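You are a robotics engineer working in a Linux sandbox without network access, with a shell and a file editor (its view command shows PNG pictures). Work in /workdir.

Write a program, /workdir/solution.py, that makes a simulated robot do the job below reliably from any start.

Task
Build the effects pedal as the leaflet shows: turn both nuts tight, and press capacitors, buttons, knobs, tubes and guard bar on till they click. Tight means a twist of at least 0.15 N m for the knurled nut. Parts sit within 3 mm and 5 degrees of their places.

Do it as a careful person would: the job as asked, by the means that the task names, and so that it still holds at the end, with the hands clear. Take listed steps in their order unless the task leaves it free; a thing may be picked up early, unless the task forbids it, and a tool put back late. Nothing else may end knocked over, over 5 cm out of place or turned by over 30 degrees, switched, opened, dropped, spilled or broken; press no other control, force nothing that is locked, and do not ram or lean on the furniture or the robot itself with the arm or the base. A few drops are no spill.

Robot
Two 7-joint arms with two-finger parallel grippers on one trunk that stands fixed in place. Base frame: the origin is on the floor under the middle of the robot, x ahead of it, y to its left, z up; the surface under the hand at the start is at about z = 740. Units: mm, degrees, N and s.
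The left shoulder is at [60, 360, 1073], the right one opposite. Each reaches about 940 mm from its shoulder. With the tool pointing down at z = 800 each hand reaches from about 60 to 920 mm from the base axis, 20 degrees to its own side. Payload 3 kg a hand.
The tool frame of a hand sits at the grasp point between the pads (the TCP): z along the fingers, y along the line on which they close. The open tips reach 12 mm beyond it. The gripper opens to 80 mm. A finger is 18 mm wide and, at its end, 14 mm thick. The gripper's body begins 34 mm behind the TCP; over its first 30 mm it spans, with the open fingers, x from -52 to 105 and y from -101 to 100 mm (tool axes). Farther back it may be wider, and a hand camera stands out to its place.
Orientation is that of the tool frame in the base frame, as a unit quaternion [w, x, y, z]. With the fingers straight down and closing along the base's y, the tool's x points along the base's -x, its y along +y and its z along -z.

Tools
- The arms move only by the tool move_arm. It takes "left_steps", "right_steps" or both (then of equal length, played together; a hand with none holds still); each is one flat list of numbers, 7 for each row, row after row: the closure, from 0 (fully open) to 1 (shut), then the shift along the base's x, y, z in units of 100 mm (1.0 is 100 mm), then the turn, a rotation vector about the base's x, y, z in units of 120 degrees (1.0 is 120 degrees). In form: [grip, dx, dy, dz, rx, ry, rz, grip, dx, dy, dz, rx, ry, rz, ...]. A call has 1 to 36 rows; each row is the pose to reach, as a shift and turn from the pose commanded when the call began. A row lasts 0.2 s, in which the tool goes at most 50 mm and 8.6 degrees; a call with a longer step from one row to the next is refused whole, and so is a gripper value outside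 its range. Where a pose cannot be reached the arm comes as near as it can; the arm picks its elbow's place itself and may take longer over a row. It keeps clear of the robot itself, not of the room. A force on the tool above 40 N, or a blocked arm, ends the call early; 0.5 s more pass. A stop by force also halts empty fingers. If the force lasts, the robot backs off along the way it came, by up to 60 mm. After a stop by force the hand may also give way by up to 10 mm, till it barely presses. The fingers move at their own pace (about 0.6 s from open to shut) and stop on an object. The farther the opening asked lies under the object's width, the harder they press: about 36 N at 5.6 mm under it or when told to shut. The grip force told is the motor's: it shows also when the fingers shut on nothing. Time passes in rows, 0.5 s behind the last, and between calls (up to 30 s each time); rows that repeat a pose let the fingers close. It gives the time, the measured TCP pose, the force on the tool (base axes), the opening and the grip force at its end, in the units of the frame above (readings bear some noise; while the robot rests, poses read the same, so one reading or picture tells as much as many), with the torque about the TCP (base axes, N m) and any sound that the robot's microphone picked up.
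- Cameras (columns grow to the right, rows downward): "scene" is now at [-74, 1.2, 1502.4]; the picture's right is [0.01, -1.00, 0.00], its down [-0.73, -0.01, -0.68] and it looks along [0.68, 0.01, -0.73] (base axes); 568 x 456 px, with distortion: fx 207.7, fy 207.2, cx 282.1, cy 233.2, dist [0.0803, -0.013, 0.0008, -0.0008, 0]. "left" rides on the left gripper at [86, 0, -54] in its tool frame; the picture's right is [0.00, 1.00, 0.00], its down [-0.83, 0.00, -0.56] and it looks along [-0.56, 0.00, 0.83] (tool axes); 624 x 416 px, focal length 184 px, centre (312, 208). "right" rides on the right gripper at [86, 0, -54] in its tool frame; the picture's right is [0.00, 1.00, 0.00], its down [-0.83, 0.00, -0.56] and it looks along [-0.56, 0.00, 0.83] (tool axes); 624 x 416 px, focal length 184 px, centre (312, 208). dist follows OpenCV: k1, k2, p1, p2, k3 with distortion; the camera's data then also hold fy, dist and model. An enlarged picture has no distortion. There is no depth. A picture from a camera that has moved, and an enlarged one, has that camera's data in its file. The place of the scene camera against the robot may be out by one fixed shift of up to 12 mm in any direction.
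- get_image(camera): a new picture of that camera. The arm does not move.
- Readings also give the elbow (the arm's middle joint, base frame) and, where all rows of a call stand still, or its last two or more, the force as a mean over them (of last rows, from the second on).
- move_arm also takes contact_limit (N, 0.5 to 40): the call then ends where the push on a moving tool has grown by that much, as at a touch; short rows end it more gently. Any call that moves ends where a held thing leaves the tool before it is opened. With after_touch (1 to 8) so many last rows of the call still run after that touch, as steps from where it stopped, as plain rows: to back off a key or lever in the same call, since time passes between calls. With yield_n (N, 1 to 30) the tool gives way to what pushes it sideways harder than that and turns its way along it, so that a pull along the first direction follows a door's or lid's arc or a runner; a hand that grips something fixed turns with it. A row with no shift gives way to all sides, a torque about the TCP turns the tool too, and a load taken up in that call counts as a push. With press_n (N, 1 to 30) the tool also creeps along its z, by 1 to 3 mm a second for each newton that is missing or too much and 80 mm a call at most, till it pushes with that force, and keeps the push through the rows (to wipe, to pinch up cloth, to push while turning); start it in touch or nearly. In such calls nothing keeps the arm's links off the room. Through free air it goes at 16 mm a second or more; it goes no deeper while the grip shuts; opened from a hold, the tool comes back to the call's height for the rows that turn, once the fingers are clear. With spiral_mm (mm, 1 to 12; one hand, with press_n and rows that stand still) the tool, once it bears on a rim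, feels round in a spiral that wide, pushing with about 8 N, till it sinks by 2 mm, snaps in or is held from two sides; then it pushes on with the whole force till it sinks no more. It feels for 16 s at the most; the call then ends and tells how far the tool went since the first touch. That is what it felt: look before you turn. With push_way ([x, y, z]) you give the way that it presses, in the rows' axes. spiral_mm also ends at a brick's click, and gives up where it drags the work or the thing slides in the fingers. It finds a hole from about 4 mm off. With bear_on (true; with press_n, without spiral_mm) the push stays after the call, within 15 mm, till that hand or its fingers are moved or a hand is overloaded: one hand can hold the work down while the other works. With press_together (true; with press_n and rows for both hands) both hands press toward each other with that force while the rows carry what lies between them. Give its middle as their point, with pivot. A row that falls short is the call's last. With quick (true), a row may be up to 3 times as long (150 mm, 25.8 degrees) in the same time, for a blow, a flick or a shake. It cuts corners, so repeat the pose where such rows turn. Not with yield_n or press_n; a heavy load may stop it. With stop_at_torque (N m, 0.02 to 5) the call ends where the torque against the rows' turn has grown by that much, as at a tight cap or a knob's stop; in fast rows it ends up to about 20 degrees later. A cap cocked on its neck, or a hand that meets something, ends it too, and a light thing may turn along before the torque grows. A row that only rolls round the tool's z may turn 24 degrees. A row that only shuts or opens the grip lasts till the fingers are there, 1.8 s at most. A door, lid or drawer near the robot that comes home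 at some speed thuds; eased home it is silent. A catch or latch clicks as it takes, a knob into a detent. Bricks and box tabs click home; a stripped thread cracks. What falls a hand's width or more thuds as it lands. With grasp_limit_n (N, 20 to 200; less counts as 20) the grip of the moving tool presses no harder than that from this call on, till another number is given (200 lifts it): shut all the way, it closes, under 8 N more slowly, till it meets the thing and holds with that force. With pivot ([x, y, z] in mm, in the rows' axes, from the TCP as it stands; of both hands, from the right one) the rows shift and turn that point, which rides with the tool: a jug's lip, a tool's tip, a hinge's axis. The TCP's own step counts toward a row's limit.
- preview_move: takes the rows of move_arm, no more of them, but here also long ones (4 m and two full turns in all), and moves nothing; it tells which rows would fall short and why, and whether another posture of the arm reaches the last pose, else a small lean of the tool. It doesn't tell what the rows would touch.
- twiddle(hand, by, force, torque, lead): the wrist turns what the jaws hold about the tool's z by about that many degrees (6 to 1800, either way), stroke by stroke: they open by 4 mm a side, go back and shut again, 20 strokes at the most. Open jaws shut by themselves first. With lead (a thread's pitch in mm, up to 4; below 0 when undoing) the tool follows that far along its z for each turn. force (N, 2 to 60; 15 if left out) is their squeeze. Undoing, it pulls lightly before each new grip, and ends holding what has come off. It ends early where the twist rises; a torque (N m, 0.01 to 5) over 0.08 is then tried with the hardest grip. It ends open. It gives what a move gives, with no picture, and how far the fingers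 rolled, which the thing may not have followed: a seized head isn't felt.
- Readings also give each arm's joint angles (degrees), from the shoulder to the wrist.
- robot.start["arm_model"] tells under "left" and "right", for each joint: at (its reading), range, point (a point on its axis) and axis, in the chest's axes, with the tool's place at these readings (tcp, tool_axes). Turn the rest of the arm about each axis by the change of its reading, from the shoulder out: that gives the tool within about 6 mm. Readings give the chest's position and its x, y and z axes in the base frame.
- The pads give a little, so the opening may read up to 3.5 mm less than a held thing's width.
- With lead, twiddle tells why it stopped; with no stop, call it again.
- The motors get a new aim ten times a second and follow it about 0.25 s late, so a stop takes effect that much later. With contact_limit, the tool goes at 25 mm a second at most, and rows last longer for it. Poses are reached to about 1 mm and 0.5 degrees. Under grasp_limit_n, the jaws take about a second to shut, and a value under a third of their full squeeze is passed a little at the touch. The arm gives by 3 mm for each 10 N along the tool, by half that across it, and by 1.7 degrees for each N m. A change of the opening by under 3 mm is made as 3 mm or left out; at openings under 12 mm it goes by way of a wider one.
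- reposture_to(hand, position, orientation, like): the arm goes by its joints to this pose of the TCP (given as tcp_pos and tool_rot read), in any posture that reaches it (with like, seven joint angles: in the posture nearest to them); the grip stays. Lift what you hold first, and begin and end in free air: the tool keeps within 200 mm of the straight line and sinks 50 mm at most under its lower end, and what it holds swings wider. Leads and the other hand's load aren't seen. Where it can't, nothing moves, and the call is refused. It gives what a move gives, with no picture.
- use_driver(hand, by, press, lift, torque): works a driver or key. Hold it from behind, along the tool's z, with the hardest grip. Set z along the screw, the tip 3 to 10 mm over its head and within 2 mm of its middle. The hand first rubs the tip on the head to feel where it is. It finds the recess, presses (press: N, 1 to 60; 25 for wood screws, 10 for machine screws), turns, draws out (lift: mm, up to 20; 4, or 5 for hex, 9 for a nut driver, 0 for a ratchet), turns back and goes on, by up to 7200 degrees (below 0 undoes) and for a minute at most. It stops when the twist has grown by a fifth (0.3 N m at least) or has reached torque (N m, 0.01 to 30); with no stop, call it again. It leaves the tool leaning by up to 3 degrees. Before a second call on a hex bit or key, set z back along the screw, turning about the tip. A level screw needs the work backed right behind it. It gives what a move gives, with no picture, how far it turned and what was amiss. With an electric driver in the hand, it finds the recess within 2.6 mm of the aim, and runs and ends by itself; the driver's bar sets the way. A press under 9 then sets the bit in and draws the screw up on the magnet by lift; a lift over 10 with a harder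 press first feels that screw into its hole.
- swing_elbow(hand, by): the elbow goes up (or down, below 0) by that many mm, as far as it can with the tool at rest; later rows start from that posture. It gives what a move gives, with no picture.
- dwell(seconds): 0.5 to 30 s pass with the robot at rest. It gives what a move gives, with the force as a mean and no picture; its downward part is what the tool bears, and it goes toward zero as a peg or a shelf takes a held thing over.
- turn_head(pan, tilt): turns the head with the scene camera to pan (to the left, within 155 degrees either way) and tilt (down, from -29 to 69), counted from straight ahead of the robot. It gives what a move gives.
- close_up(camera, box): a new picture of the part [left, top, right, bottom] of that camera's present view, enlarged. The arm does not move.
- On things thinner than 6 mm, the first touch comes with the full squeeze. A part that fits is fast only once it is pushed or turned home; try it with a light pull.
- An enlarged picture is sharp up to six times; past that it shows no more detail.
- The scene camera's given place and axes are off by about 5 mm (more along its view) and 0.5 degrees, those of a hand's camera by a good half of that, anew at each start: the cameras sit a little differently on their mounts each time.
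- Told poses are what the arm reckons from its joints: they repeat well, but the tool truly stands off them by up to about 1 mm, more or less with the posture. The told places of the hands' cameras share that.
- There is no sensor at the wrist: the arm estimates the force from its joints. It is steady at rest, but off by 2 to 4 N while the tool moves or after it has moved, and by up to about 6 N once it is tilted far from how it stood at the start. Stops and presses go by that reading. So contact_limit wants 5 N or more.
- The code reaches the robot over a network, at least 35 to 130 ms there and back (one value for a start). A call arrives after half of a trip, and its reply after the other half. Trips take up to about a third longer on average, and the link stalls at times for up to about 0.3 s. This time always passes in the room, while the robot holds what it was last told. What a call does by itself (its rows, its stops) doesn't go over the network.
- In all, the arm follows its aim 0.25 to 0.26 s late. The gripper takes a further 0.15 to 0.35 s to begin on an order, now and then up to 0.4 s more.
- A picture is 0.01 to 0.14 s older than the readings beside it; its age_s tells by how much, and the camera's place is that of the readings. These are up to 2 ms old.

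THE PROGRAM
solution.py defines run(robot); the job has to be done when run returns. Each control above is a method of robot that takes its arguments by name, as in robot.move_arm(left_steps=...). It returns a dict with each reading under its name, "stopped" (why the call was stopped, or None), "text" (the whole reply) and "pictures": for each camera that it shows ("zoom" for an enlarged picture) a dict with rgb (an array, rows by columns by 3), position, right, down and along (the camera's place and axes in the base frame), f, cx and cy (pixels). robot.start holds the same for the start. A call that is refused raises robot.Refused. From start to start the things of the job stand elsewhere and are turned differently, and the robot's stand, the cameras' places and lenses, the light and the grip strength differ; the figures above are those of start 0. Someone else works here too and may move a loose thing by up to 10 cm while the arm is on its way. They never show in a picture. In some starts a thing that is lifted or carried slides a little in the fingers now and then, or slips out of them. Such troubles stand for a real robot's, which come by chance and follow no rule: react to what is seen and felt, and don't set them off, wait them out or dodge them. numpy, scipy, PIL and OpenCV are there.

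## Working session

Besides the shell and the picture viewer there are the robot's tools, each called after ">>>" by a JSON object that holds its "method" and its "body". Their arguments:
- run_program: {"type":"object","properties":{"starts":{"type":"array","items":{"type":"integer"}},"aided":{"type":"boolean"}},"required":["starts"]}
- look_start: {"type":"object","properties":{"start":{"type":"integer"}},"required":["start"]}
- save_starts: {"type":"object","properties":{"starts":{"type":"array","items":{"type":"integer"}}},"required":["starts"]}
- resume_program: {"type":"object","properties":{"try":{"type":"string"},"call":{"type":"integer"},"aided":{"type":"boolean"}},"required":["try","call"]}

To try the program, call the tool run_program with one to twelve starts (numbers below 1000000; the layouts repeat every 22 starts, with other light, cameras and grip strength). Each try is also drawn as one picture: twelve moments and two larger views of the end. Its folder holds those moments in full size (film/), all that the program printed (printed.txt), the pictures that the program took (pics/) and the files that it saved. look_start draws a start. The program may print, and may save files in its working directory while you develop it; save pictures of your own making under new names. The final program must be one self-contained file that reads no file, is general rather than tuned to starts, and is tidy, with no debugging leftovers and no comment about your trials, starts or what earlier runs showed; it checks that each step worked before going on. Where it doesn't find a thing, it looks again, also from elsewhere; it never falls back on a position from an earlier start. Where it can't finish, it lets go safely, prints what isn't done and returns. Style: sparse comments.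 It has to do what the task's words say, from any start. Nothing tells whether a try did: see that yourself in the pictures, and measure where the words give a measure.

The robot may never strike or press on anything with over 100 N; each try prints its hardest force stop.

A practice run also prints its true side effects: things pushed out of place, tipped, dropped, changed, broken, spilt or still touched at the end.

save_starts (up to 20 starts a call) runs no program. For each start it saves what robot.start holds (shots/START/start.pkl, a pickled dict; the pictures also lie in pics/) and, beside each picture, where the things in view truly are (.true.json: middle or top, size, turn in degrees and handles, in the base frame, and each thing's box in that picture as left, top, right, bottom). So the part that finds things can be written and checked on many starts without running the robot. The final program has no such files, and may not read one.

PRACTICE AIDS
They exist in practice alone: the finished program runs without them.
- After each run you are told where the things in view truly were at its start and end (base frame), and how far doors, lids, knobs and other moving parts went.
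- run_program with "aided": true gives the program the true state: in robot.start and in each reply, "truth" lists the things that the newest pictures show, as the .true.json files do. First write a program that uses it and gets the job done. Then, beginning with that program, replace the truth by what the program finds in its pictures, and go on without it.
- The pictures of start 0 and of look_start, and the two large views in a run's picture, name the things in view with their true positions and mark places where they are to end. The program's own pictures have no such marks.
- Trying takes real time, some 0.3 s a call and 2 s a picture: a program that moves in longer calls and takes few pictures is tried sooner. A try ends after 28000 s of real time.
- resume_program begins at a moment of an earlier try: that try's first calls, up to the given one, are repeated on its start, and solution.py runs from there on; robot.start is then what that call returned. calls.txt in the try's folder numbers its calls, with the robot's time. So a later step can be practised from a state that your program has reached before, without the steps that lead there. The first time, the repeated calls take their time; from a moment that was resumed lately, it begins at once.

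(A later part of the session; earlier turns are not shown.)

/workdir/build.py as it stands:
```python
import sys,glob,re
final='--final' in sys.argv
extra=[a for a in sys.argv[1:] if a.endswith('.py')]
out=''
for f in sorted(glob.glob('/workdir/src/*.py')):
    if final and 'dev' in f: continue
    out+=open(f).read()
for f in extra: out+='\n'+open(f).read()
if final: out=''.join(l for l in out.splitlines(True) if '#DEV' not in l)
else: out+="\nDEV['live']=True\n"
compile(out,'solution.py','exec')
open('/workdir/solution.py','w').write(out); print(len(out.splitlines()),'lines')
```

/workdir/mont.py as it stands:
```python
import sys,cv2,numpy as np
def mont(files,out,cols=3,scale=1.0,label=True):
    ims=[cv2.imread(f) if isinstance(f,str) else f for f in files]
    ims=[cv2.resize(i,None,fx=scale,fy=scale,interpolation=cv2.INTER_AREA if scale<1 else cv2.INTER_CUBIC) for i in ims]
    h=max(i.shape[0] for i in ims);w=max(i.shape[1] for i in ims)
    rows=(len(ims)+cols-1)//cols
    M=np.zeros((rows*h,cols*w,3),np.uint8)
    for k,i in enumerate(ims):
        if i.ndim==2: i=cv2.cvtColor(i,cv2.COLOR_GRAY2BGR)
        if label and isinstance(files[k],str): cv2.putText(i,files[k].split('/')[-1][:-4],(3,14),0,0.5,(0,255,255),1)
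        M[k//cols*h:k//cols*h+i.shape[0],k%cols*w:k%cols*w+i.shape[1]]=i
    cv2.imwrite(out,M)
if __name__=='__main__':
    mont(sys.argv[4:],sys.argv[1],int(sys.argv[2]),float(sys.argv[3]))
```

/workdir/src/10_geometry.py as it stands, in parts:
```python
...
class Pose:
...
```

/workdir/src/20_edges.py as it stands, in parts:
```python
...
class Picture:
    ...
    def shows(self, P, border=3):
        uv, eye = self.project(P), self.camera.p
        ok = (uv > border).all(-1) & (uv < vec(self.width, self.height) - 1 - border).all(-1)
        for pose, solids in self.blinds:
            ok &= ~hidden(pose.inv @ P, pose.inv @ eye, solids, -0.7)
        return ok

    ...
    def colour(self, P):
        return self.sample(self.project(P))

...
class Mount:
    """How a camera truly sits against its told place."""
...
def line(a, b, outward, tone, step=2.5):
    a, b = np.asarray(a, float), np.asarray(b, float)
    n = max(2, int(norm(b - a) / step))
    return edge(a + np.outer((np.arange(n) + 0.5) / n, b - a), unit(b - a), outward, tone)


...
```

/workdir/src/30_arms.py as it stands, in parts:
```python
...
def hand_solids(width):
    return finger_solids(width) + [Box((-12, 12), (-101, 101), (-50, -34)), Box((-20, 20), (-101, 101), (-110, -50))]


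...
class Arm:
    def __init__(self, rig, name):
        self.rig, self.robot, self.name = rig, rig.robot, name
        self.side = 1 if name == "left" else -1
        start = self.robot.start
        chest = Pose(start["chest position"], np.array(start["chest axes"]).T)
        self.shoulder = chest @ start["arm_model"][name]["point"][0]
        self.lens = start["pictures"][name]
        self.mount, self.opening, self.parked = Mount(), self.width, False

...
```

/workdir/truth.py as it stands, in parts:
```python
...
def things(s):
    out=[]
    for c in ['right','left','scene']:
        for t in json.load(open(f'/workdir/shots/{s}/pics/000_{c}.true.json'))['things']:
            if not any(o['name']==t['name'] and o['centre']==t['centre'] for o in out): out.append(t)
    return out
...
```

>>> {"method": "run_program", "body": {"starts": [0,1,2,3,8,9,10,11,13,17,18], "aided": true}}

```text
start 0: the program ran to its end; ended at 88 s after 88 calls; force stops 0; side effects: none; picture: runs/007_start0/film.png
truly, at the start (base frame, mm): circuit board middle [557.0, 211.0, 777.0], turned 63.0 degrees; transformer middle [524.0, -37.0, 761.0], turned 139.0 degrees; pedal cover middle [690.0, 185.0, 772.0], turned -90.0 degrees; blue capacitor middle [772.0, -10.0, 756.0], turned 145.0 degrees; blue capacitor middle [723.0, 53.0, 756.0], turned 123.0 degrees; knurled nut middle [533.0, -301.0, 754.0], turned 96.0 degrees; knurled nut middle [477.0, -332.0, 754.0], turned -31.0 degrees; foot button middle [755.0, -173.0, 756.0], turned 64.0 degrees; foot button middle [672.0, -335.0, 756.0], turned 96.0 degrees; cream knob middle [481.0, -246.0, 757.0], turned -93.0 degrees; yellow knob middle [792.0, -274.0, 757.0], turned -60.0 degrees; teal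 knob middle [829.0, -319.0, 749.0], turned -103.0 degrees; amplifier tube middle [483.0, -104.0, 759.0], turned -49.0 degrees; amplifier tube middle [705.0, -274.0, 759.0], turned 110.0 degrees; guard bar middle [740.0, -290.0, 783.0], turned -90.0 degrees; pedal base middle [655.0, -60.0, 783.0], turned -90.0 degrees
truly, at the end (base frame, mm): circuit board middle [557.0, 211.0, 777.0], turned 63.0 degrees; transformer middle [524.0, -37.0, 761.0], turned 139.0 degrees; pedal cover middle [690.0, 185.0, 772.0], turned -90.0 degrees; blue capacitor middle [772.0, -10.0, 756.0], turned 145.0 degrees; blue capacitor middle [723.0, 53.0, 756.0], turned 123.0 degrees; knurled nut middle [533.0, -301.0, 754.0], turned 96.0 degrees; knurled nut middle [477.0, -332.0, 754.0], turned -31.0 degrees; foot button middle [755.0, -173.0, 756.0], turned 64.0 degrees; foot button middle [672.0, -335.0, 756.0], turned 96.0 degrees; cream knob middle [481.0, -246.0, 757.0], turned -93.0 degrees; yellow knob middle [792.0, -274.0, 757.0], turned -60.0 degrees; teal knob middle [829.0, -319.0, 749.0], turned -103.0 degrees; amplifier tube middle [483.0, -104.0, 759.0], turned -49.0 degrees; amplifier tube middle [705.0, -274.0, 759.0], turned 110.0 degrees; guard bar middle [740.0, -290.0, 783.0], turned -90.0 degrees; pedal base middle [655.0, -60.0, 783.0], turned -90.0 degrees

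start 1: the program ran to its end; ended at 86 s after 88 calls; force stops 0; side effects: none; picture: runs/007_start1/film.png
truly, at the start (base frame, mm): circuit board middle [500.0, 285.0, 778.0], turned -90.0 degrees; transformer middle [507.0, 155.0, 761.0], turned 94.0 degrees; pedal cover middle [632.0, 333.0, 772.0], turned -7.0 degrees; blue capacitor middle [417.0, -181.0, 756.0], turned 68.0 degrees; blue capacitor middle [441.0, 296.0, 756.0], turned 77.0 degrees; knurled nut middle [477.0, -161.0, 754.0], turned 165.0 degrees; knurled nut middle [484.0, -70.0, 754.0], turned -158.0 degrees; foot button middle [398.0, -57.0, 751.0], turned -92.0 degrees; foot button middle [717.0, -59.0, 756.0], turned -133.0 degrees; cream knob middle [707.0, 85.0, 757.0], turned 130.0 degrees; yellow knob middle [627.0, -204.0, 757.0], turned -153.0 degrees; teal knob middle [627.0, -62.0, 757.0], turned -177.0 degrees; amplifier tube middle [511.0, 81.0, 759.0], turned -154.0 degrees; amplifier tube middle [741.0, -114.0, 759.0], turned 153.0 degrees; guard bar middle [690.0, -190.0, 783.0], turned -90.0 degrees; pedal base middle [605.0, 40.0, 783.0], turned -90.0 degrees
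truly, at the end (base frame, mm): circuit board middle [500.0, 285.0, 778.0], turned -90.0 degrees; transformer middle [507.0, 155.0, 761.0], turned 94.0 degrees; pedal cover middle [632.0, 333.0, 772.0], turned -7.0 degrees; blue capacitor middle [417.0, -181.0, 756.0], turned 68.0 degrees; blue capacitor middle [441.0, 296.0, 756.0], turned 77.0 degrees; knurled nut middle [477.0, -161.0, 754.0], turned 165.0 degrees; knurled nut middle [484.0, -70.0, 754.0], turned -158.0 degrees; foot button middle [398.0, -57.0, 751.0], turned -92.0 degrees; foot button middle [717.0, -59.0, 756.0], turned -133.0 degrees; cream knob middle [707.0, 85.0, 757.0], turned 130.0 degrees; yellow knob middle [627.0, -204.0, 757.0], turned -153.0 degrees; teal knob middle [627.0, -62.0, 757.0], turned -177.0 degrees; amplifier tube middle [511.0, 81.0, 759.0], turned -154.0 degrees; amplifier tube middle [741.0, -114.0, 759.0], turned 153.0 degrees; guard bar middle [690.0, -190.0, 783.0], turned -90.0 degrees; pedal kit board middle [585.0, 40.0, 749.0], turned -90.0 degrees

start 2: the program ran to its end; ended at 87 s after 88 calls; force stops 0; side effects: none; picture: runs/007_start2/film.png
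truly, at the start (base frame, mm): circuit board middle [470.0, 158.0, 777.0], turned 146.0 degrees; transformer middle [602.0, 65.0, 761.0], turned -80.0 degrees; pedal cover middle [640.0, 185.0, 772.0], turned -90.0 degrees; blue capacitor middle [643.0, -300.0, 756.0], turned -68.0 degrees; blue capacitor middle [730.0, 77.0, 756.0], turned 22.0 degrees; knurled nut middle [569.0, -246.0, 754.0], turned -115.0 degrees; knurled nut middle [575.0, -301.0, 754.0], turned 31.0 degrees; foot button middle [444.0, -123.0, 756.0], turned -98.0 degrees; foot button middle [404.0, -173.0, 752.0], turned -9.0 degrees; cream knob middle [735.0, -142.0, 757.0], turned 66.0 degrees; yellow knob middle [436.0, -256.0, 757.0], turned 78.0 degrees; teal knob middle [659.0, -178.0, 757.0], turned 74.0 degrees; amplifier tube middle [456.0, -29.0, 759.0], turned -164.0 degrees; amplifier tube middle [705.0, -62.0, 759.0], turned 136.0 degrees; guard bar middle [690.0, -290.0, 783.0], turned -90.0 degrees; pedal base middle [605.0, -60.0, 783.0], turned -90.0 degrees
truly, at the end (base frame, mm): circuit board middle [470.0, 158.0, 777.0], turned 146.0 degrees; transformer middle [602.0, 65.0, 761.0], turned -80.0 degrees; pedal cover middle [670.0, 186.0, 772.0], turned -91.0 degrees; blue capacitor middle [643.0, -300.0, 756.0], turned -68.0 degrees; blue capacitor middle [730.0, 77.0, 756.0], turned 22.0 degrees; knurled nut middle [569.0, -246.0, 754.0], turned -115.0 degrees; knurled nut middle [575.0, -301.0, 754.0], turned 31.0 degrees; foot button middle [444.0, -123.0, 756.0], turned -98.0 degrees; foot button middle [404.0, -173.0, 752.0], turned -9.0 degrees; cream knob middle [735.0, -142.0, 757.0], turned 66.0 degrees; yellow knob middle [436.0, -256.0, 757.0], turned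 78.0 degrees; teal knob middle [659.0, -178.0, 757.0], turned 74.0 degrees; amplifier tube middle [456.0, -29.0, 759.0], turned -164.0 degrees; amplifier tube middle [705.0, -62.0, 759.0], turned 136.0 degrees; guard bar middle [690.0, -290.0, 783.0], turned -90.0 degrees; pedal kit board middle [585.0, -60.0, 749.0], turned -90.0 degrees

start 3: the program ran to its end; ended at 88 s after 88 calls; force stops 0; side effects: none; picture: runs/007_start3/film.png
truly, at the start (base frame, mm): circuit board middle [483.0, 278.0, 774.0], turned 28.0 degrees; transformer middle [527.0, -116.0, 761.0], turned -136.0 degrees; pedal cover middle [654.0, 310.0, 772.0], turned -80.0 degrees; blue capacitor middle [429.0, -64.0, 756.0], turned 17.0 degrees; blue capacitor middle [513.0, 5.0, 756.0], turned -18.0 degrees; knurled nut middle [472.0, -3.0, 754.0], turned 162.0 degrees; knurled nut middle [694.0, 11.0, 754.0], turned -173.0 degrees; foot button middle [453.0, -164.0, 756.0], turned -82.0 degrees; foot button middle [595.0, -123.0, 756.0], turned -28.0 degrees; cream knob middle [394.0, -182.0, 749.0], turned -93.0 degrees; yellow knob middle [424.0, -107.0, 757.0], turned -168.0 degrees; teal knob middle [730.0, -236.0, 757.0], turned -109.0 degrees; amplifier tube middle [405.0, -310.0, 750.0], turned -163.0 degrees; amplifier tube middle [741.0, -72.0, 759.0], turned 37.0 degrees; guard bar middle [690.0, -190.0, 783.0], turned -90.0 degrees; pedal base middle [605.0, 40.0, 783.0], turned -90.0 degrees
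truly, at the end (base frame, mm): circuit board middle [483.0, 278.0, 774.0], turned 28.0 degrees; transformer middle [527.0, -116.0, 761.0], turned -136.0 degrees; pedal cover middle [654.0, 310.0, 772.0], turned -80.0 degrees; blue capacitor middle [429.0, -64.0, 756.0], turned 17.0 degrees; blue capacitor middle [513.0, 5.0, 756.0], turned -18.0 degrees; knurled nut middle [472.0, -3.0, 754.0], turned 162.0 degrees; knurled nut middle [694.0, 11.0, 754.0], turned -173.0 degrees; foot button middle [453.0, -164.0, 756.0], turned -82.0 degrees; foot button middle [595.0, -123.0, 756.0], turned -28.0 degrees; cream knob middle [394.0, -182.0, 749.0], turned -93.0 degrees; yellow knob middle [424.0, -107.0, 757.0], turned -168.0 degrees; teal knob middle [730.0, -236.0, 757.0], turned -109.0 degrees; amplifier tube middle [405.0, -310.0, 750.0], turned -163.0 degrees; amplifier tube middle [741.0, -72.0, 759.0], turned 37.0 degrees; guard bar middle [690.0, -190.0, 783.0], turned -90.0 degrees; pedal kit board middle [585.0, 40.0, 749.0], turned -90.0 degrees

start 8: the program ran to its end; ended at 84 s after 88 calls; force stops 0; side effects: none; picture: runs/007_start8/film.png
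truly, at the start (base frame, mm): circuit board middle [461.0, 322.0, 775.0], turned 150.0 degrees; transformer middle [539.0, 162.0, 761.0], turned 90.0 degrees; pedal cover middle [640.0, 285.0, 772.0], turned -90.0 degrees; blue capacitor middle [404.0, -278.0, 750.0], turned 175.0 degrees; blue capacitor middle [518.0, 102.0, 756.0], turned 105.0 degrees; knurled nut middle [431.0, -192.0, 754.0], turned 155.0 degrees; knurled nut middle [500.0, -78.0, 754.0], turned -112.0 degrees; foot button middle [482.0, -210.0, 756.0], turned 123.0 degrees; foot button middle [728.0, -75.0, 756.0], turned -35.0 degrees; cream knob middle [745.0, -233.0, 757.0], turned 112.0 degrees; yellow knob middle [607.0, -149.0, 757.0], turned -173.0 degrees; teal knob middle [431.0, 65.0, 757.0], turned 102.0 degrees; amplifier tube middle [638.0, -108.0, 759.0], turned 60.0 degrees; amplifier tube middle [489.0, 59.0, 759.0], turned -124.0 degrees; guard bar middle [690.0, -190.0, 783.0], turned -90.0 degrees; pedal base middle [605.0, 40.0, 783.0], turned -90.0 degrees
truly, at the end (base frame, mm): circuit board middle [461.0, 322.0, 775.0], turned 150.0 degrees; transformer middle [539.0, 162.0, 761.0], turned 90.0 degrees; pedal cover middle [640.0, 285.0, 772.0], turned -90.0 degrees; blue capacitor middle [404.0, -278.0, 750.0], turned 175.0 degrees; blue capacitor middle [518.0, 102.0, 756.0], turned 105.0 degrees; knurled nut middle [431.0, -192.0, 754.0], turned 155.0 degrees; knurled nut middle [500.0, -78.0, 754.0], turned -112.0 degrees; foot button middle [482.0, -210.0, 756.0], turned 123.0 degrees; foot button middle [728.0, -75.0, 756.0], turned -35.0 degrees; cream knob middle [745.0, -233.0, 757.0], turned 112.0 degrees; yellow knob middle [607.0, -149.0, 757.0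], turned -173.0 degrees; teal knob middle [431.0, 65.0, 757.0], turned 102.0 degrees; amplifier tube middle [638.0, -108.0, 759.0], turned 60.0 degrees; amplifier tube middle [489.0, 59.0, 759.0], turned -124.0 degrees; guard bar middle [690.0, -190.0, 783.0], turned -90.0 degrees; pedal base middle [605.0, 40.0, 783.0], turned -90.0 degrees

start 9: the program ran to its end; ended at 89 s after 88 calls; force stops 0; side effects: none; picture: runs/007_start9/film.png
truly, at the start (base frame, mm): circuit board middle [293.0, 268.0, 770.0], turned 76.0 degrees; transformer middle [421.0, 137.0, 761.0], turned -68.0 degrees; pedal cover middle [496.0, 283.0, 772.0], turned -138.0 degrees; blue capacitor middle [563.0, 70.0, 756.0], turned -12.0 degrees; blue capacitor middle [275.0, 28.0, 756.0], turned 0.0 degrees; knurled nut middle [277.0, -90.0, 754.0], turned 145.0 degrees; knurled nut middle [390.0, -239.0, 754.0], turned -49.0 degrees; foot button middle [283.0, -179.0, 756.0], turned -66.0 degrees; foot button middle [338.0, -91.0, 756.0], turned -107.0 degrees; cream knob middle [584.0, -12.0, 757.0], turned 124.0 degrees; yellow knob middle [269.0, -22.0, 757.0], turned 43.0 degrees; teal knob middle [506.0, -137.0, 757.0], turned -159.0 degrees; amplifier tube middle [549.0, -77.0, 759.0], turned 86.0 degrees; amplifier tube middle [278.0, -296.0, 759.0], turned 84.0 degrees; guard bar middle [540.0, -240.0, 783.0], turned -90.0 degrees; pedal base middle [455.0, -10.0, 783.0], turned -90.0 degrees
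truly, at the end (base frame, mm): circuit board middle [293.0, 268.0, 770.0], turned 76.0 degrees; transformer middle [421.0, 137.0, 761.0], turned -68.0 degrees; pedal cover middle [496.0, 283.0, 772.0], turned -138.0 degrees; blue capacitor middle [563.0, 70.0, 756.0], turned -12.0 degrees; knurled nut middle [390.0, -239.0, 754.0], turned -49.0 degrees; foot button middle [338.0, -91.0, 756.0], turned -107.0 degrees; cream knob middle [584.0, -12.0, 757.0], turned 124.0 degrees; teal knob middle [506.0, -137.0, 757.0], turned -159.0 degrees; amplifier tube middle [549.0, -77.0, 759.0], turned 86.0 degrees; guard bar middle [540.0, -240.0, 783.0], turned -90.0 degrees; pedal base middle [455.0, -10.0, 783.0], turned -90.0 degrees; pedal kit board middle [435.0, -10.0, 749.0], turned -90.0 degrees; leaflet middle [764.0, 31.0, 873.0], turned -94.0 degrees; teal t-shirt middle [729.0, 482.0, 783.0], its own corners (two of the hem, then the upper outer ends) [[821.0, 492.0, 743.0], [718.0, 467.0, 743.0], [812.0, 594.0, 755.0], [797.0, 423.0, 741.0]], the middle of its top edge [619.0, 514.0, 745.0], 12% lying open

start 10: the program ran to its end; ended at 77 s after 88 calls; force stops 0; side effects: none; picture: runs/007_start10/film.png
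truly, at the start (base frame, mm): circuit board middle [606.0, 185.0, 770.0], turned -63.0 degrees; transformer middle [756.0, 224.0, 761.0], turned -105.0 degrees; pedal cover middle [822.0, 339.0, 772.0], turned -176.0 degrees; blue capacitor middle [658.0, 90.0, 756.0], turned -4.0 degrees; blue capacitor middle [892.0, -90.0, 756.0], turned -31.0 degrees; knurled nut middle [729.0, -54.0, 754.0], turned 161.0 degrees; knurled nut middle [567.0, 51.0, 754.0], turned 19.0 degrees; foot button middle [627.0, -41.0, 756.0], turned 35.0 degrees; foot button middle [622.0, 72.0, 756.0], turned -178.0 degrees; cream knob middle [863.0, 155.0, 757.0], turned 161.0 degrees; yellow knob middle [809.0, -102.0, 757.0], turned 172.0 degrees; teal knob middle [546.0, -109.0, 749.0], turned -75.0 degrees; amplifier tube middle [580.0, -22.0, 759.0], turned 110.0 degrees; amplifier tube middle [659.0, -150.0, 759.0], turned -170.0 degrees; guard bar middle [840.0, -140.0, 783.0], turned -90.0 degrees; pedal base middle [755.0, 90.0, 783.0], turned -90.0 degrees
truly, at the end (base frame, mm): circuit board middle [606.0, 185.0, 770.0], turned -63.0 degrees; transformer middle [756.0, 224.0, 761.0], turned -105.0 degrees; pedal cover middle [822.0, 339.0, 772.0], turned -176.0 degrees; blue capacitor middle [658.0, 90.0, 756.0], turned -4.0 degrees; blue capacitor middle [892.0, -90.0, 756.0], turned -31.0 degrees; knurled nut middle [729.0, -54.0, 754.0], turned 161.0 degrees; knurled nut middle [567.0, 51.0, 754.0], turned 19.0 degrees; foot button middle [627.0, -41.0, 756.0], turned 35.0 degrees; foot button middle [622.0, 72.0, 756.0], turned -178.0 degrees; cream knob middle [863.0, 155.0, 757.0], turned 161.0 degrees; yellow knob middle [809.0, -102.0, 757.0], turned 172.0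 degrees; teal knob middle [546.0, -109.0, 749.0], turned -75.0 degrees; amplifier tube middle [580.0, -22.0, 759.0], turned 110.0 degrees; amplifier tube middle [659.0, -150.0, 759.0], turned -170.0 degrees; guard bar middle [840.0, -140.0, 783.0], turned -90.0 degrees; pedal kit board middle [735.0, 90.0, 749.0], turned -90.0 degrees

start 11: the program crashed; ended at 0 s after 1 calls; force stops 0; side effects: none; picture: runs/007_start11/film.png
truly, at the start (base frame, mm): circuit board middle [593.0, 115.0, 777.0], turned 98.0 degrees; transformer middle [501.0, -65.0, 758.0], turned 110.0 degrees; pedal cover middle [742.0, 209.0, 772.0], turned 22.0 degrees; blue capacitor middle [581.0, -152.0, 756.0], turned 104.0 degrees; blue capacitor middle [503.0, -318.0, 747.0], turned -178.0 degrees; knurled nut middle [576.0, -289.0, 754.0], turned 35.0 degrees; knurled nut middle [530.0, -270.0, 754.0], turned 18.0 degrees; foot button middle [803.0, 85.0, 756.0], turned 13.0 degrees; foot button middle [543.0, -166.0, 756.0], turned -67.0 degrees; cream knob middle [811.0, -197.0, 757.0], turned -118.0 degrees; yellow knob middle [753.0, -317.0, 757.0], turned -133.0 degrees; teal knob middle [609.0, -7.0, 757.0], turned -118.0 degrees; amplifier tube middle [744.0, -206.0, 759.0], turned 25.0 degrees; amplifier tube middle [602.0, -61.0, 759.0], turned -66.0 degrees; guard bar middle [790.0, -290.0, 783.0], turned -90.0 degrees; pedal base middle [705.0, -60.0, 783.0], turned -90.0 degrees
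truly, at the end (base frame, mm): circuit board middle [593.0, 115.0, 777.0], turned 98.0 degrees; transformer middle [501.0, -65.0, 758.0], turned 110.0 degrees; pedal cover middle [742.0, 209.0, 772.0], turned 22.0 degrees; blue capacitor middle [581.0, -152.0, 756.0], turned 104.0 degrees; blue capacitor middle [503.0, -318.0, 747.0], turned -178.0 degrees; knurled nut middle [576.0, -289.0, 754.0], turned 35.0 degrees; knurled nut middle [530.0, -270.0, 754.0], turned 18.0 degrees; foot button middle [803.0, 85.0, 756.0], turned 13.0 degrees; foot button middle [543.0, -166.0, 756.0], turned -67.0 degrees; cream knob middle [811.0, -197.0, 757.0], turned -118.0 degrees; yellow knob middle [753.0, -317.0, 757.0], turned -133.0 degrees; teal knob middle [609.0, -7.0, 757.0], turned -118.0 degrees; amplifier tube middle [744.0, -206.0, 759.0], turned 25.0 degrees; amplifier tube middle [602.0, -61.0, 759.0], turned -66.0 degrees; guard bar middle [790.0, -290.0, 783.0], turned -90.0 degrees; pedal base middle [705.0, -60.0, 783.0], turned -90.0 degrees
Traceback (most recent call last):
  File "solution.py", line 544, in run
    o=rig.other(a); park(o)
                    ~~~~^^^
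  File "solution.py", line 542, in park
    def park(a): a.move(Pose((400,a.side*450,1050),downward(0)))
                 ~~~~~~^^^^^^^^^^^^^^^^^^^^^^^^^^^^^^^^^^^^^^^^^
  File "solution.py", line 489, in move
    reply = self.play(rows + rows[-1:], **options)
  File "solution.py", line 476, in play
    return self.rig.call("move_arm", **{self.name + "_steps": self.rows(poses)}, **options)
           ~~~~~~~~~~~~~^^^^^^^^^^^^^^^^^^^^^^^^^^^^^^^^^^^^^^^^^^^^^^^^^^^^^^^^^^^^^^^^^^^
  File "solution.py", line 533, in call
    reply = getattr(self.robot, tool)(**arguments)
Refused: -0.0012499999999999734 is not a number from 0 to 1

start 13: the program ran to its end; ended at 77 s after 88 calls; force stops 0; side effects: none; picture: runs/007_start13/film.png
truly, at the start (base frame, mm): circuit board middle [654.0, 142.0, 770.0], turned -170.0 degrees; transformer middle [681.0, -207.0, 761.0], turned -1.0 degrees; pedal cover middle [786.0, 276.0, 772.0], turned 170.0 degrees; blue capacitor middle [753.0, 109.0, 756.0], turned 93.0 degrees; blue capacitor middle [588.0, -96.0, 756.0], turned -33.0 degrees; knurled nut middle [876.0, -299.0, 754.0], turned 174.0 degrees; knurled nut middle [888.0, -135.0, 754.0], turned -127.0 degrees; foot button middle [569.0, -3.0, 756.0], turned -128.0 degrees; foot button middle [756.0, -235.0, 756.0], turned 153.0 degrees; cream knob middle [551.0, -160.0, 749.0], turned 86.0 degrees; yellow knob middle [711.0, -257.0, 757.0], turned -146.0 degrees; teal knob middle [645.0, -128.0, 757.0], turned -164.0 degrees; amplifier tube middle [785.0, -124.0, 759.0], turned -136.0 degrees; amplifier tube middle [862.0, -57.0, 759.0], turned -58.0 degrees; guard bar middle [840.0, -240.0, 783.0], turned -90.0 degrees; pedal base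 middle [755.0, -10.0, 783.0], turned -90.0 degrees
truly, at the end (base frame, mm): circuit board middle [654.0, 142.0, 770.0], turned -170.0 degrees; transformer middle [681.0, -207.0, 761.0], turned -1.0 degrees; pedal cover middle [786.0, 276.0, 772.0], turned 170.0 degrees; blue capacitor middle [753.0, 109.0, 756.0], turned 93.0 degrees; blue capacitor middle [588.0, -96.0, 756.0], turned -33.0 degrees; knurled nut middle [876.0, -299.0, 754.0], turned 174.0 degrees; knurled nut middle [888.0, -135.0, 754.0], turned -127.0 degrees; foot button middle [569.0, -3.0, 756.0], turned -128.0 degrees; foot button middle [756.0, -235.0, 756.0], turned 153.0 degrees; cream knob middle [551.0, -160.0, 749.0], turned 86.0 degrees; yellow knob middle [711.0, -257.0, 757.0], turned -146.0 degrees; teal knob middle [645.0, -128.0, 757.0], turned -164.0 degrees; amplifier tube middle [785.0, -124.0, 759.0], turned -136.0 degrees; amplifier tube middle [862.0, -57.0, 759.0], turned -58.0 degrees; guard bar middle [840.0, -240.0, 783.0], turned -90.0 degrees; pedal kit board middle [735.0, -10.0, 749.0], turned -90.0 degrees

start 17: the program ran to its end; ended at 87 s after 88 calls; force stops 0; side effects: none; picture: runs/007_start17/film.png
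truly, at the start (base frame, mm): circuit board middle [561.0, 268.0, 776.0], turned -35.0 degrees; transformer middle [607.0, 49.0, 761.0], turned 121.0 degrees; pedal cover middle [750.0, 271.0, 772.0], turned 43.0 degrees; blue capacitor middle [527.0, 157.0, 756.0], turned -24.0 degrees; blue capacitor middle [594.0, -191.0, 756.0], turned -89.0 degrees; knurled nut middle [508.0, -103.0, 751.0], turned 173.0 degrees; knurled nut middle [819.0, -84.0, 754.0], turned -105.0 degrees; foot button middle [797.0, -32.0, 756.0], turned 155.0 degrees; foot button middle [685.0, -125.0, 756.0], turned 92.0 degrees; cream knob middle [738.0, -109.0, 757.0], turned 172.0 degrees; yellow knob middle [547.0, -7.0, 757.0], turned -73.0 degrees; teal knob middle [521.0, -161.0, 757.0], turned -53.0 degrees; amplifier tube middle [596.0, -67.0, 759.0], turned 151.0 degrees; amplifier tube middle [714.0, -181.0, 759.0], turned 90.0 degrees; guard bar middle [790.0, -190.0, 783.0], turned -90.0 degrees; pedal base middle [705.0, 40.0, 783.0], turned -90.0 degrees
truly, at the end (base frame, mm): circuit board middle [561.0, 268.0, 776.0], turned -35.0 degrees; transformer middle [607.0, 49.0, 761.0], turned 121.0 degrees; pedal cover middle [750.0, 271.0, 772.0], turned 43.0 degrees; blue capacitor middle [527.0, 157.0, 756.0], turned -24.0 degrees; blue capacitor middle [594.0, -191.0, 756.0], turned -89.0 degrees; knurled nut middle [508.0, -103.0, 751.0], turned 173.0 degrees; knurled nut middle [819.0, -84.0, 754.0], turned -105.0 degrees; foot button middle [797.0, -32.0, 756.0], turned 155.0 degrees; foot button middle [685.0, -125.0, 756.0], turned 92.0 degrees; cream knob middle [738.0, -109.0, 757.0], turned 172.0 degrees; yellow knob middle [547.0, -7.0, 757.0], turned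 -73.0 degrees; teal knob middle [521.0, -161.0, 757.0], turned -53.0 degrees; amplifier tube middle [596.0, -67.0, 759.0], turned 151.0 degrees; amplifier tube middle [714.0, -181.0, 759.0], turned 90.0 degrees; guard bar middle [790.0, -190.0, 783.0], turned -90.0 degrees; pedal kit board middle [685.0, 40.0, 749.0], turned -90.0 degrees

start 18: the program ran to its end; ended at 76 s after 88 calls; force stops 0; side effects: none; picture: runs/007_start18/film.png
truly, at the start (base frame, mm): circuit board middle [655.0, 117.0, 770.0], turned 4.0 degrees; transformer middle [552.0, 262.0, 757.0], turned 80.0 degrees; pedal cover middle [833.0, 261.0, 772.0], turned 97.0 degrees; blue capacitor middle [547.0, -179.0, 747.0], turned 165.0 degrees; blue capacitor middle [619.0, -165.0, 756.0], turned 80.0 degrees; knurled nut middle [577.0, -267.0, 754.0], turned -92.0 degrees; knurled nut middle [775.0, -124.0, 754.0], turned 26.0 degrees; foot button middle [793.0, -220.0, 756.0], turned -166.0 degrees; foot button middle [696.0, -188.0, 756.0], turned 77.0 degrees; cream knob middle [764.0, -180.0, 757.0], turned 167.0 degrees; yellow knob middle [791.0, -280.0, 757.0], turned -94.0 degrees; teal knob middle [843.0, -149.0, 757.0], turned -120.0 degrees; amplifier tube middle [623.0, -38.0, 759.0], turned 168.0 degrees; amplifier tube middle [600.0, -92.0, 759.0], turned 167.0 degrees; guard bar middle [840.0, -240.0, 783.0], turned -90.0 degrees; pedal base middle [755.0, -10.0, 783.0], turned -90.0 degrees
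truly, at the end (base frame, mm): circuit board middle [655.0, 117.0, 770.0], turned 4.0 degrees; transformer middle [552.0, 262.0, 757.0], turned 80.0 degrees; pedal cover middle [833.0, 261.0, 772.0], turned 97.0 degrees; blue capacitor middle [547.0, -179.0, 747.0], turned 165.0 degrees; blue capacitor middle [619.0, -165.0, 756.0], turned 80.0 degrees; knurled nut middle [577.0, -267.0, 754.0], turned -92.0 degrees; knurled nut middle [775.0, -124.0, 754.0], turned 26.0 degrees; foot button middle [793.0, -220.0, 756.0], turned -166.0 degrees; foot button middle [696.0, -188.0, 756.0], turned 77.0 degrees; cream knob middle [764.0, -180.0, 757.0], turned 167.0 degrees; yellow knob middle [791.0, -280.0, 757.0], turned -94.0 degrees; teal knob middle [843.0, -149.0, 757.0], turned -120.0 degrees; amplifier tube middle [623.0, -38.0, 759.0], turned 168.0 degrees; amplifier tube middle [600.0, -92.0, 759.0], turned 167.0 degrees; guard bar middle [840.0, -240.0, 783.0], turned -90.0 degrees; pedal base middle [755.0, -10.0, 783.0], turned -90.0 degrees
```

```bash
cd /workdir; grep -h -e 'out of reach' -e stopped runs/*/log.txt | grep -v 'stops so' | cut -c1-260 | tail -12; df -h /workdir | tail -1
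```

```text
dn [636.6, -8.8, 786.2] F [-2.9, -1.2, 0.1] w 69.5 g 39.2 ["stopped in row 10 (left hand): the force on the tool changed by as much as was asked; the commanded pose now lies on the row's line, as far along as the tool got"]
  .50 move r [760.1, 31.8, 949.6] F [-0.3, -1.8, 0.3] w 80.0 j [27, 68, 4, 27, -4, 84, 30]  right hand out of reach, approached as far as the arm can: row 5 (row 5: the arm is stretched; short by 22.0 mm and 0.0 degrees)
  .53 move r [757.3, 35.0, 946.9] F [-0.4, -1.4, 0.3] w 80.0 j [28, 67, 4, 28, -4, 83, 27]  right hand out of reach, approached as far as the arm can: row 2 (row 2: the arm is stretched; short by 10.0 mm and 6.0 degrees)
  .55 move r [760.3, 36.5, 937.5] F [-0.6, -0.4, 0.8] w 80.0 j [30, 70, 0, 26, -4, 83, 42]  right hand out of reach, approached as far as the arm can: row 4 (row 4: the arm is stretched; short by 6.0 mm and 6.0 degrees)
  .8 move l [780.8, -1.6, 902.9] F [0.8, 0.4, -0.3] w 79.9 j [25, 72, 4, 27, -4, 80, 27]  left hand out of reach, approached as far as the arm can: row 7 (row 7: the arm is stretched; short by 12.0 mm and 0.0 degrees)
  .11 move l [776.9, -3.5, 901.2] F [1.2, 0.7, -0.5] w 79.9 j [26, 69, 0, 31, -1, 79, 21]  left hand out of reach, approached as far as the arm can: row 2 (row 2: the arm is stretched; short by 3.0 mm and 3.0 degrees)
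  .37 move r [776.4, -3.3, 891.5] F [1.5, -0.9, -0.5] w 79.9 j [25, 73, 6, 26, -8, 82, 11]  right hand out of reach, approached as far as the arm can: row 4 (row 4: the arm is stretched; short by 2.0 mm and 3.0 degrees)
  .8 move l [780.8, -1.7, 903.8] F [1.8, 0.8, 0.3] w 79.9 j [25, 71, 4, 29, -4, 79, 27]  left hand out of reach, approached as far as the arm can: row 7 (row 7: the arm is stretched; short by 14.0 mm and 0.0 degrees)
  .11 move l [777.5, -3.3, 900.9] F [2.0, 1.1, 0.3] w 79.9 j [25, 74, 4, 22, -5, 83, 22]  left hand out of reach, approached as far as the arm can: row 2 (row 2: the arm is stretched; short by 2.0 mm and 3.0 degrees)
  .37 move r [773.8, -1.9, 890.4] F [1.1, -0.5, 1.6] w 79.9 j [26, 73, 3, 27, -5, 82, 7]  right hand out of reach, approached as far as the arm can: row 5 (row 5: the arm is stretched; short by 4.0 mm and 6.0 degrees)
  .51 move r [315.2, -313.1, 874.0] F [-0.3, -1.1, -1.7] w 79.9 j [-45, -91, 88, 173, 88, 92, -55]  right hand out of reach, approached as far as the arm can: row 2 (row 2: the arm would meet the robot's body; short by 27.0 mm and 0.0 degrees)
/dev/vda        252G  1.8G   80G   3% /
```

```bash
cd /workdir; sed -i 's/self.mount, self.opening, self.parked = Mount(), self.width, False/self.mount, self.opening, self.parked = Mount(), 80.0, False/' src/30_arms.py
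cat >> dev/lib.py <<'E'
import json
class FakeArm:
    def __init__(s,n): s.name=n
def load(run,mounts=None,use_saved=False):
    idx=pickle.load(open(run+'/index.pkl','rb')); files=sorted(glob.glob(run+'/pics/*_zoom.png'),key=lambda f:int(os.path.basename(f).split('_')[0]))
    M=mounts or {'left':Mount(),'right':Mount()}
    class L:
        def __len__(s): return min(len(idx),len(files))
        def __getitem__(s,i):
            e=idx[i]; d=json.load(open(files[i][:-4]+'.json')); d['rgb']=cv2.imread(files[i])[...,::-1]
            m=M[e['hand']]
            if use_saved: m=Mount(); m.error=Pose(*e['mount'])
            p=Picture(d,m,Pose(*e['tool']),[(Pose(*a),hand_solids(w)) for a,w in e['arms']]); p.tag=e['tag']; p.hand=e['hand']; p.truth=e['truth']; p.id=i; p.arm=FakeArm(e['hand'])
            p.width_mm=e['arms'][0 if e['hand']=='left' else 1][1]
            return p
        def tagged(s,t,hand=None): return [s[i] for i in range(len(s)) if idx[i]['tag'].startswith(t) and hand in(None,idx[i]['hand'])]
    l=L(); l.idx=idx; l.mounts=M; return l
DATA=[0,1,2,3,8,9,10,13,17,18]
def true_things(s):
    import truth; return truth.things(s%22)
E
cat > dev/v1.py <<'E'
from lib import *
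ims=[]
for s in (0,3,9,13,17,18):
    L=load(f'/workdir/runs/007_start{s}'); B=np.array([t['centre'] for t in true_things(s) if 'base' in t['name']][0])-[0,0,34]
    u=np.arange(430,-430,-1.); v=np.arange(260,-260,-1.)
    P=B+u[None,:,None]*Y+v[:,None,None]*X
    out=np.zeros(P.shape,np.uint8)
    for p in L.tagged('wide')+L.tagged('survey'):
        ok=p.shows(P); c=p.colour(P); 
        if p.tag=='wide': ok&=(P[...,1]>B[1])==(p.hand=='left')
        out[ok]=c[ok][:,::-1]
    for g in range(-400,401,100): cv2.line(out,(430-g,0),(430-g,8),(0,255,255))
    for g in range(-200,201,50): cv2.line(out,(0,260-g),(8,260-g),(0,255,255))
    ims.append(out)
mont(ims,'/tmp/m.png',2)
E
cd dev; python3 v1.py
```

```text
(no output)
```

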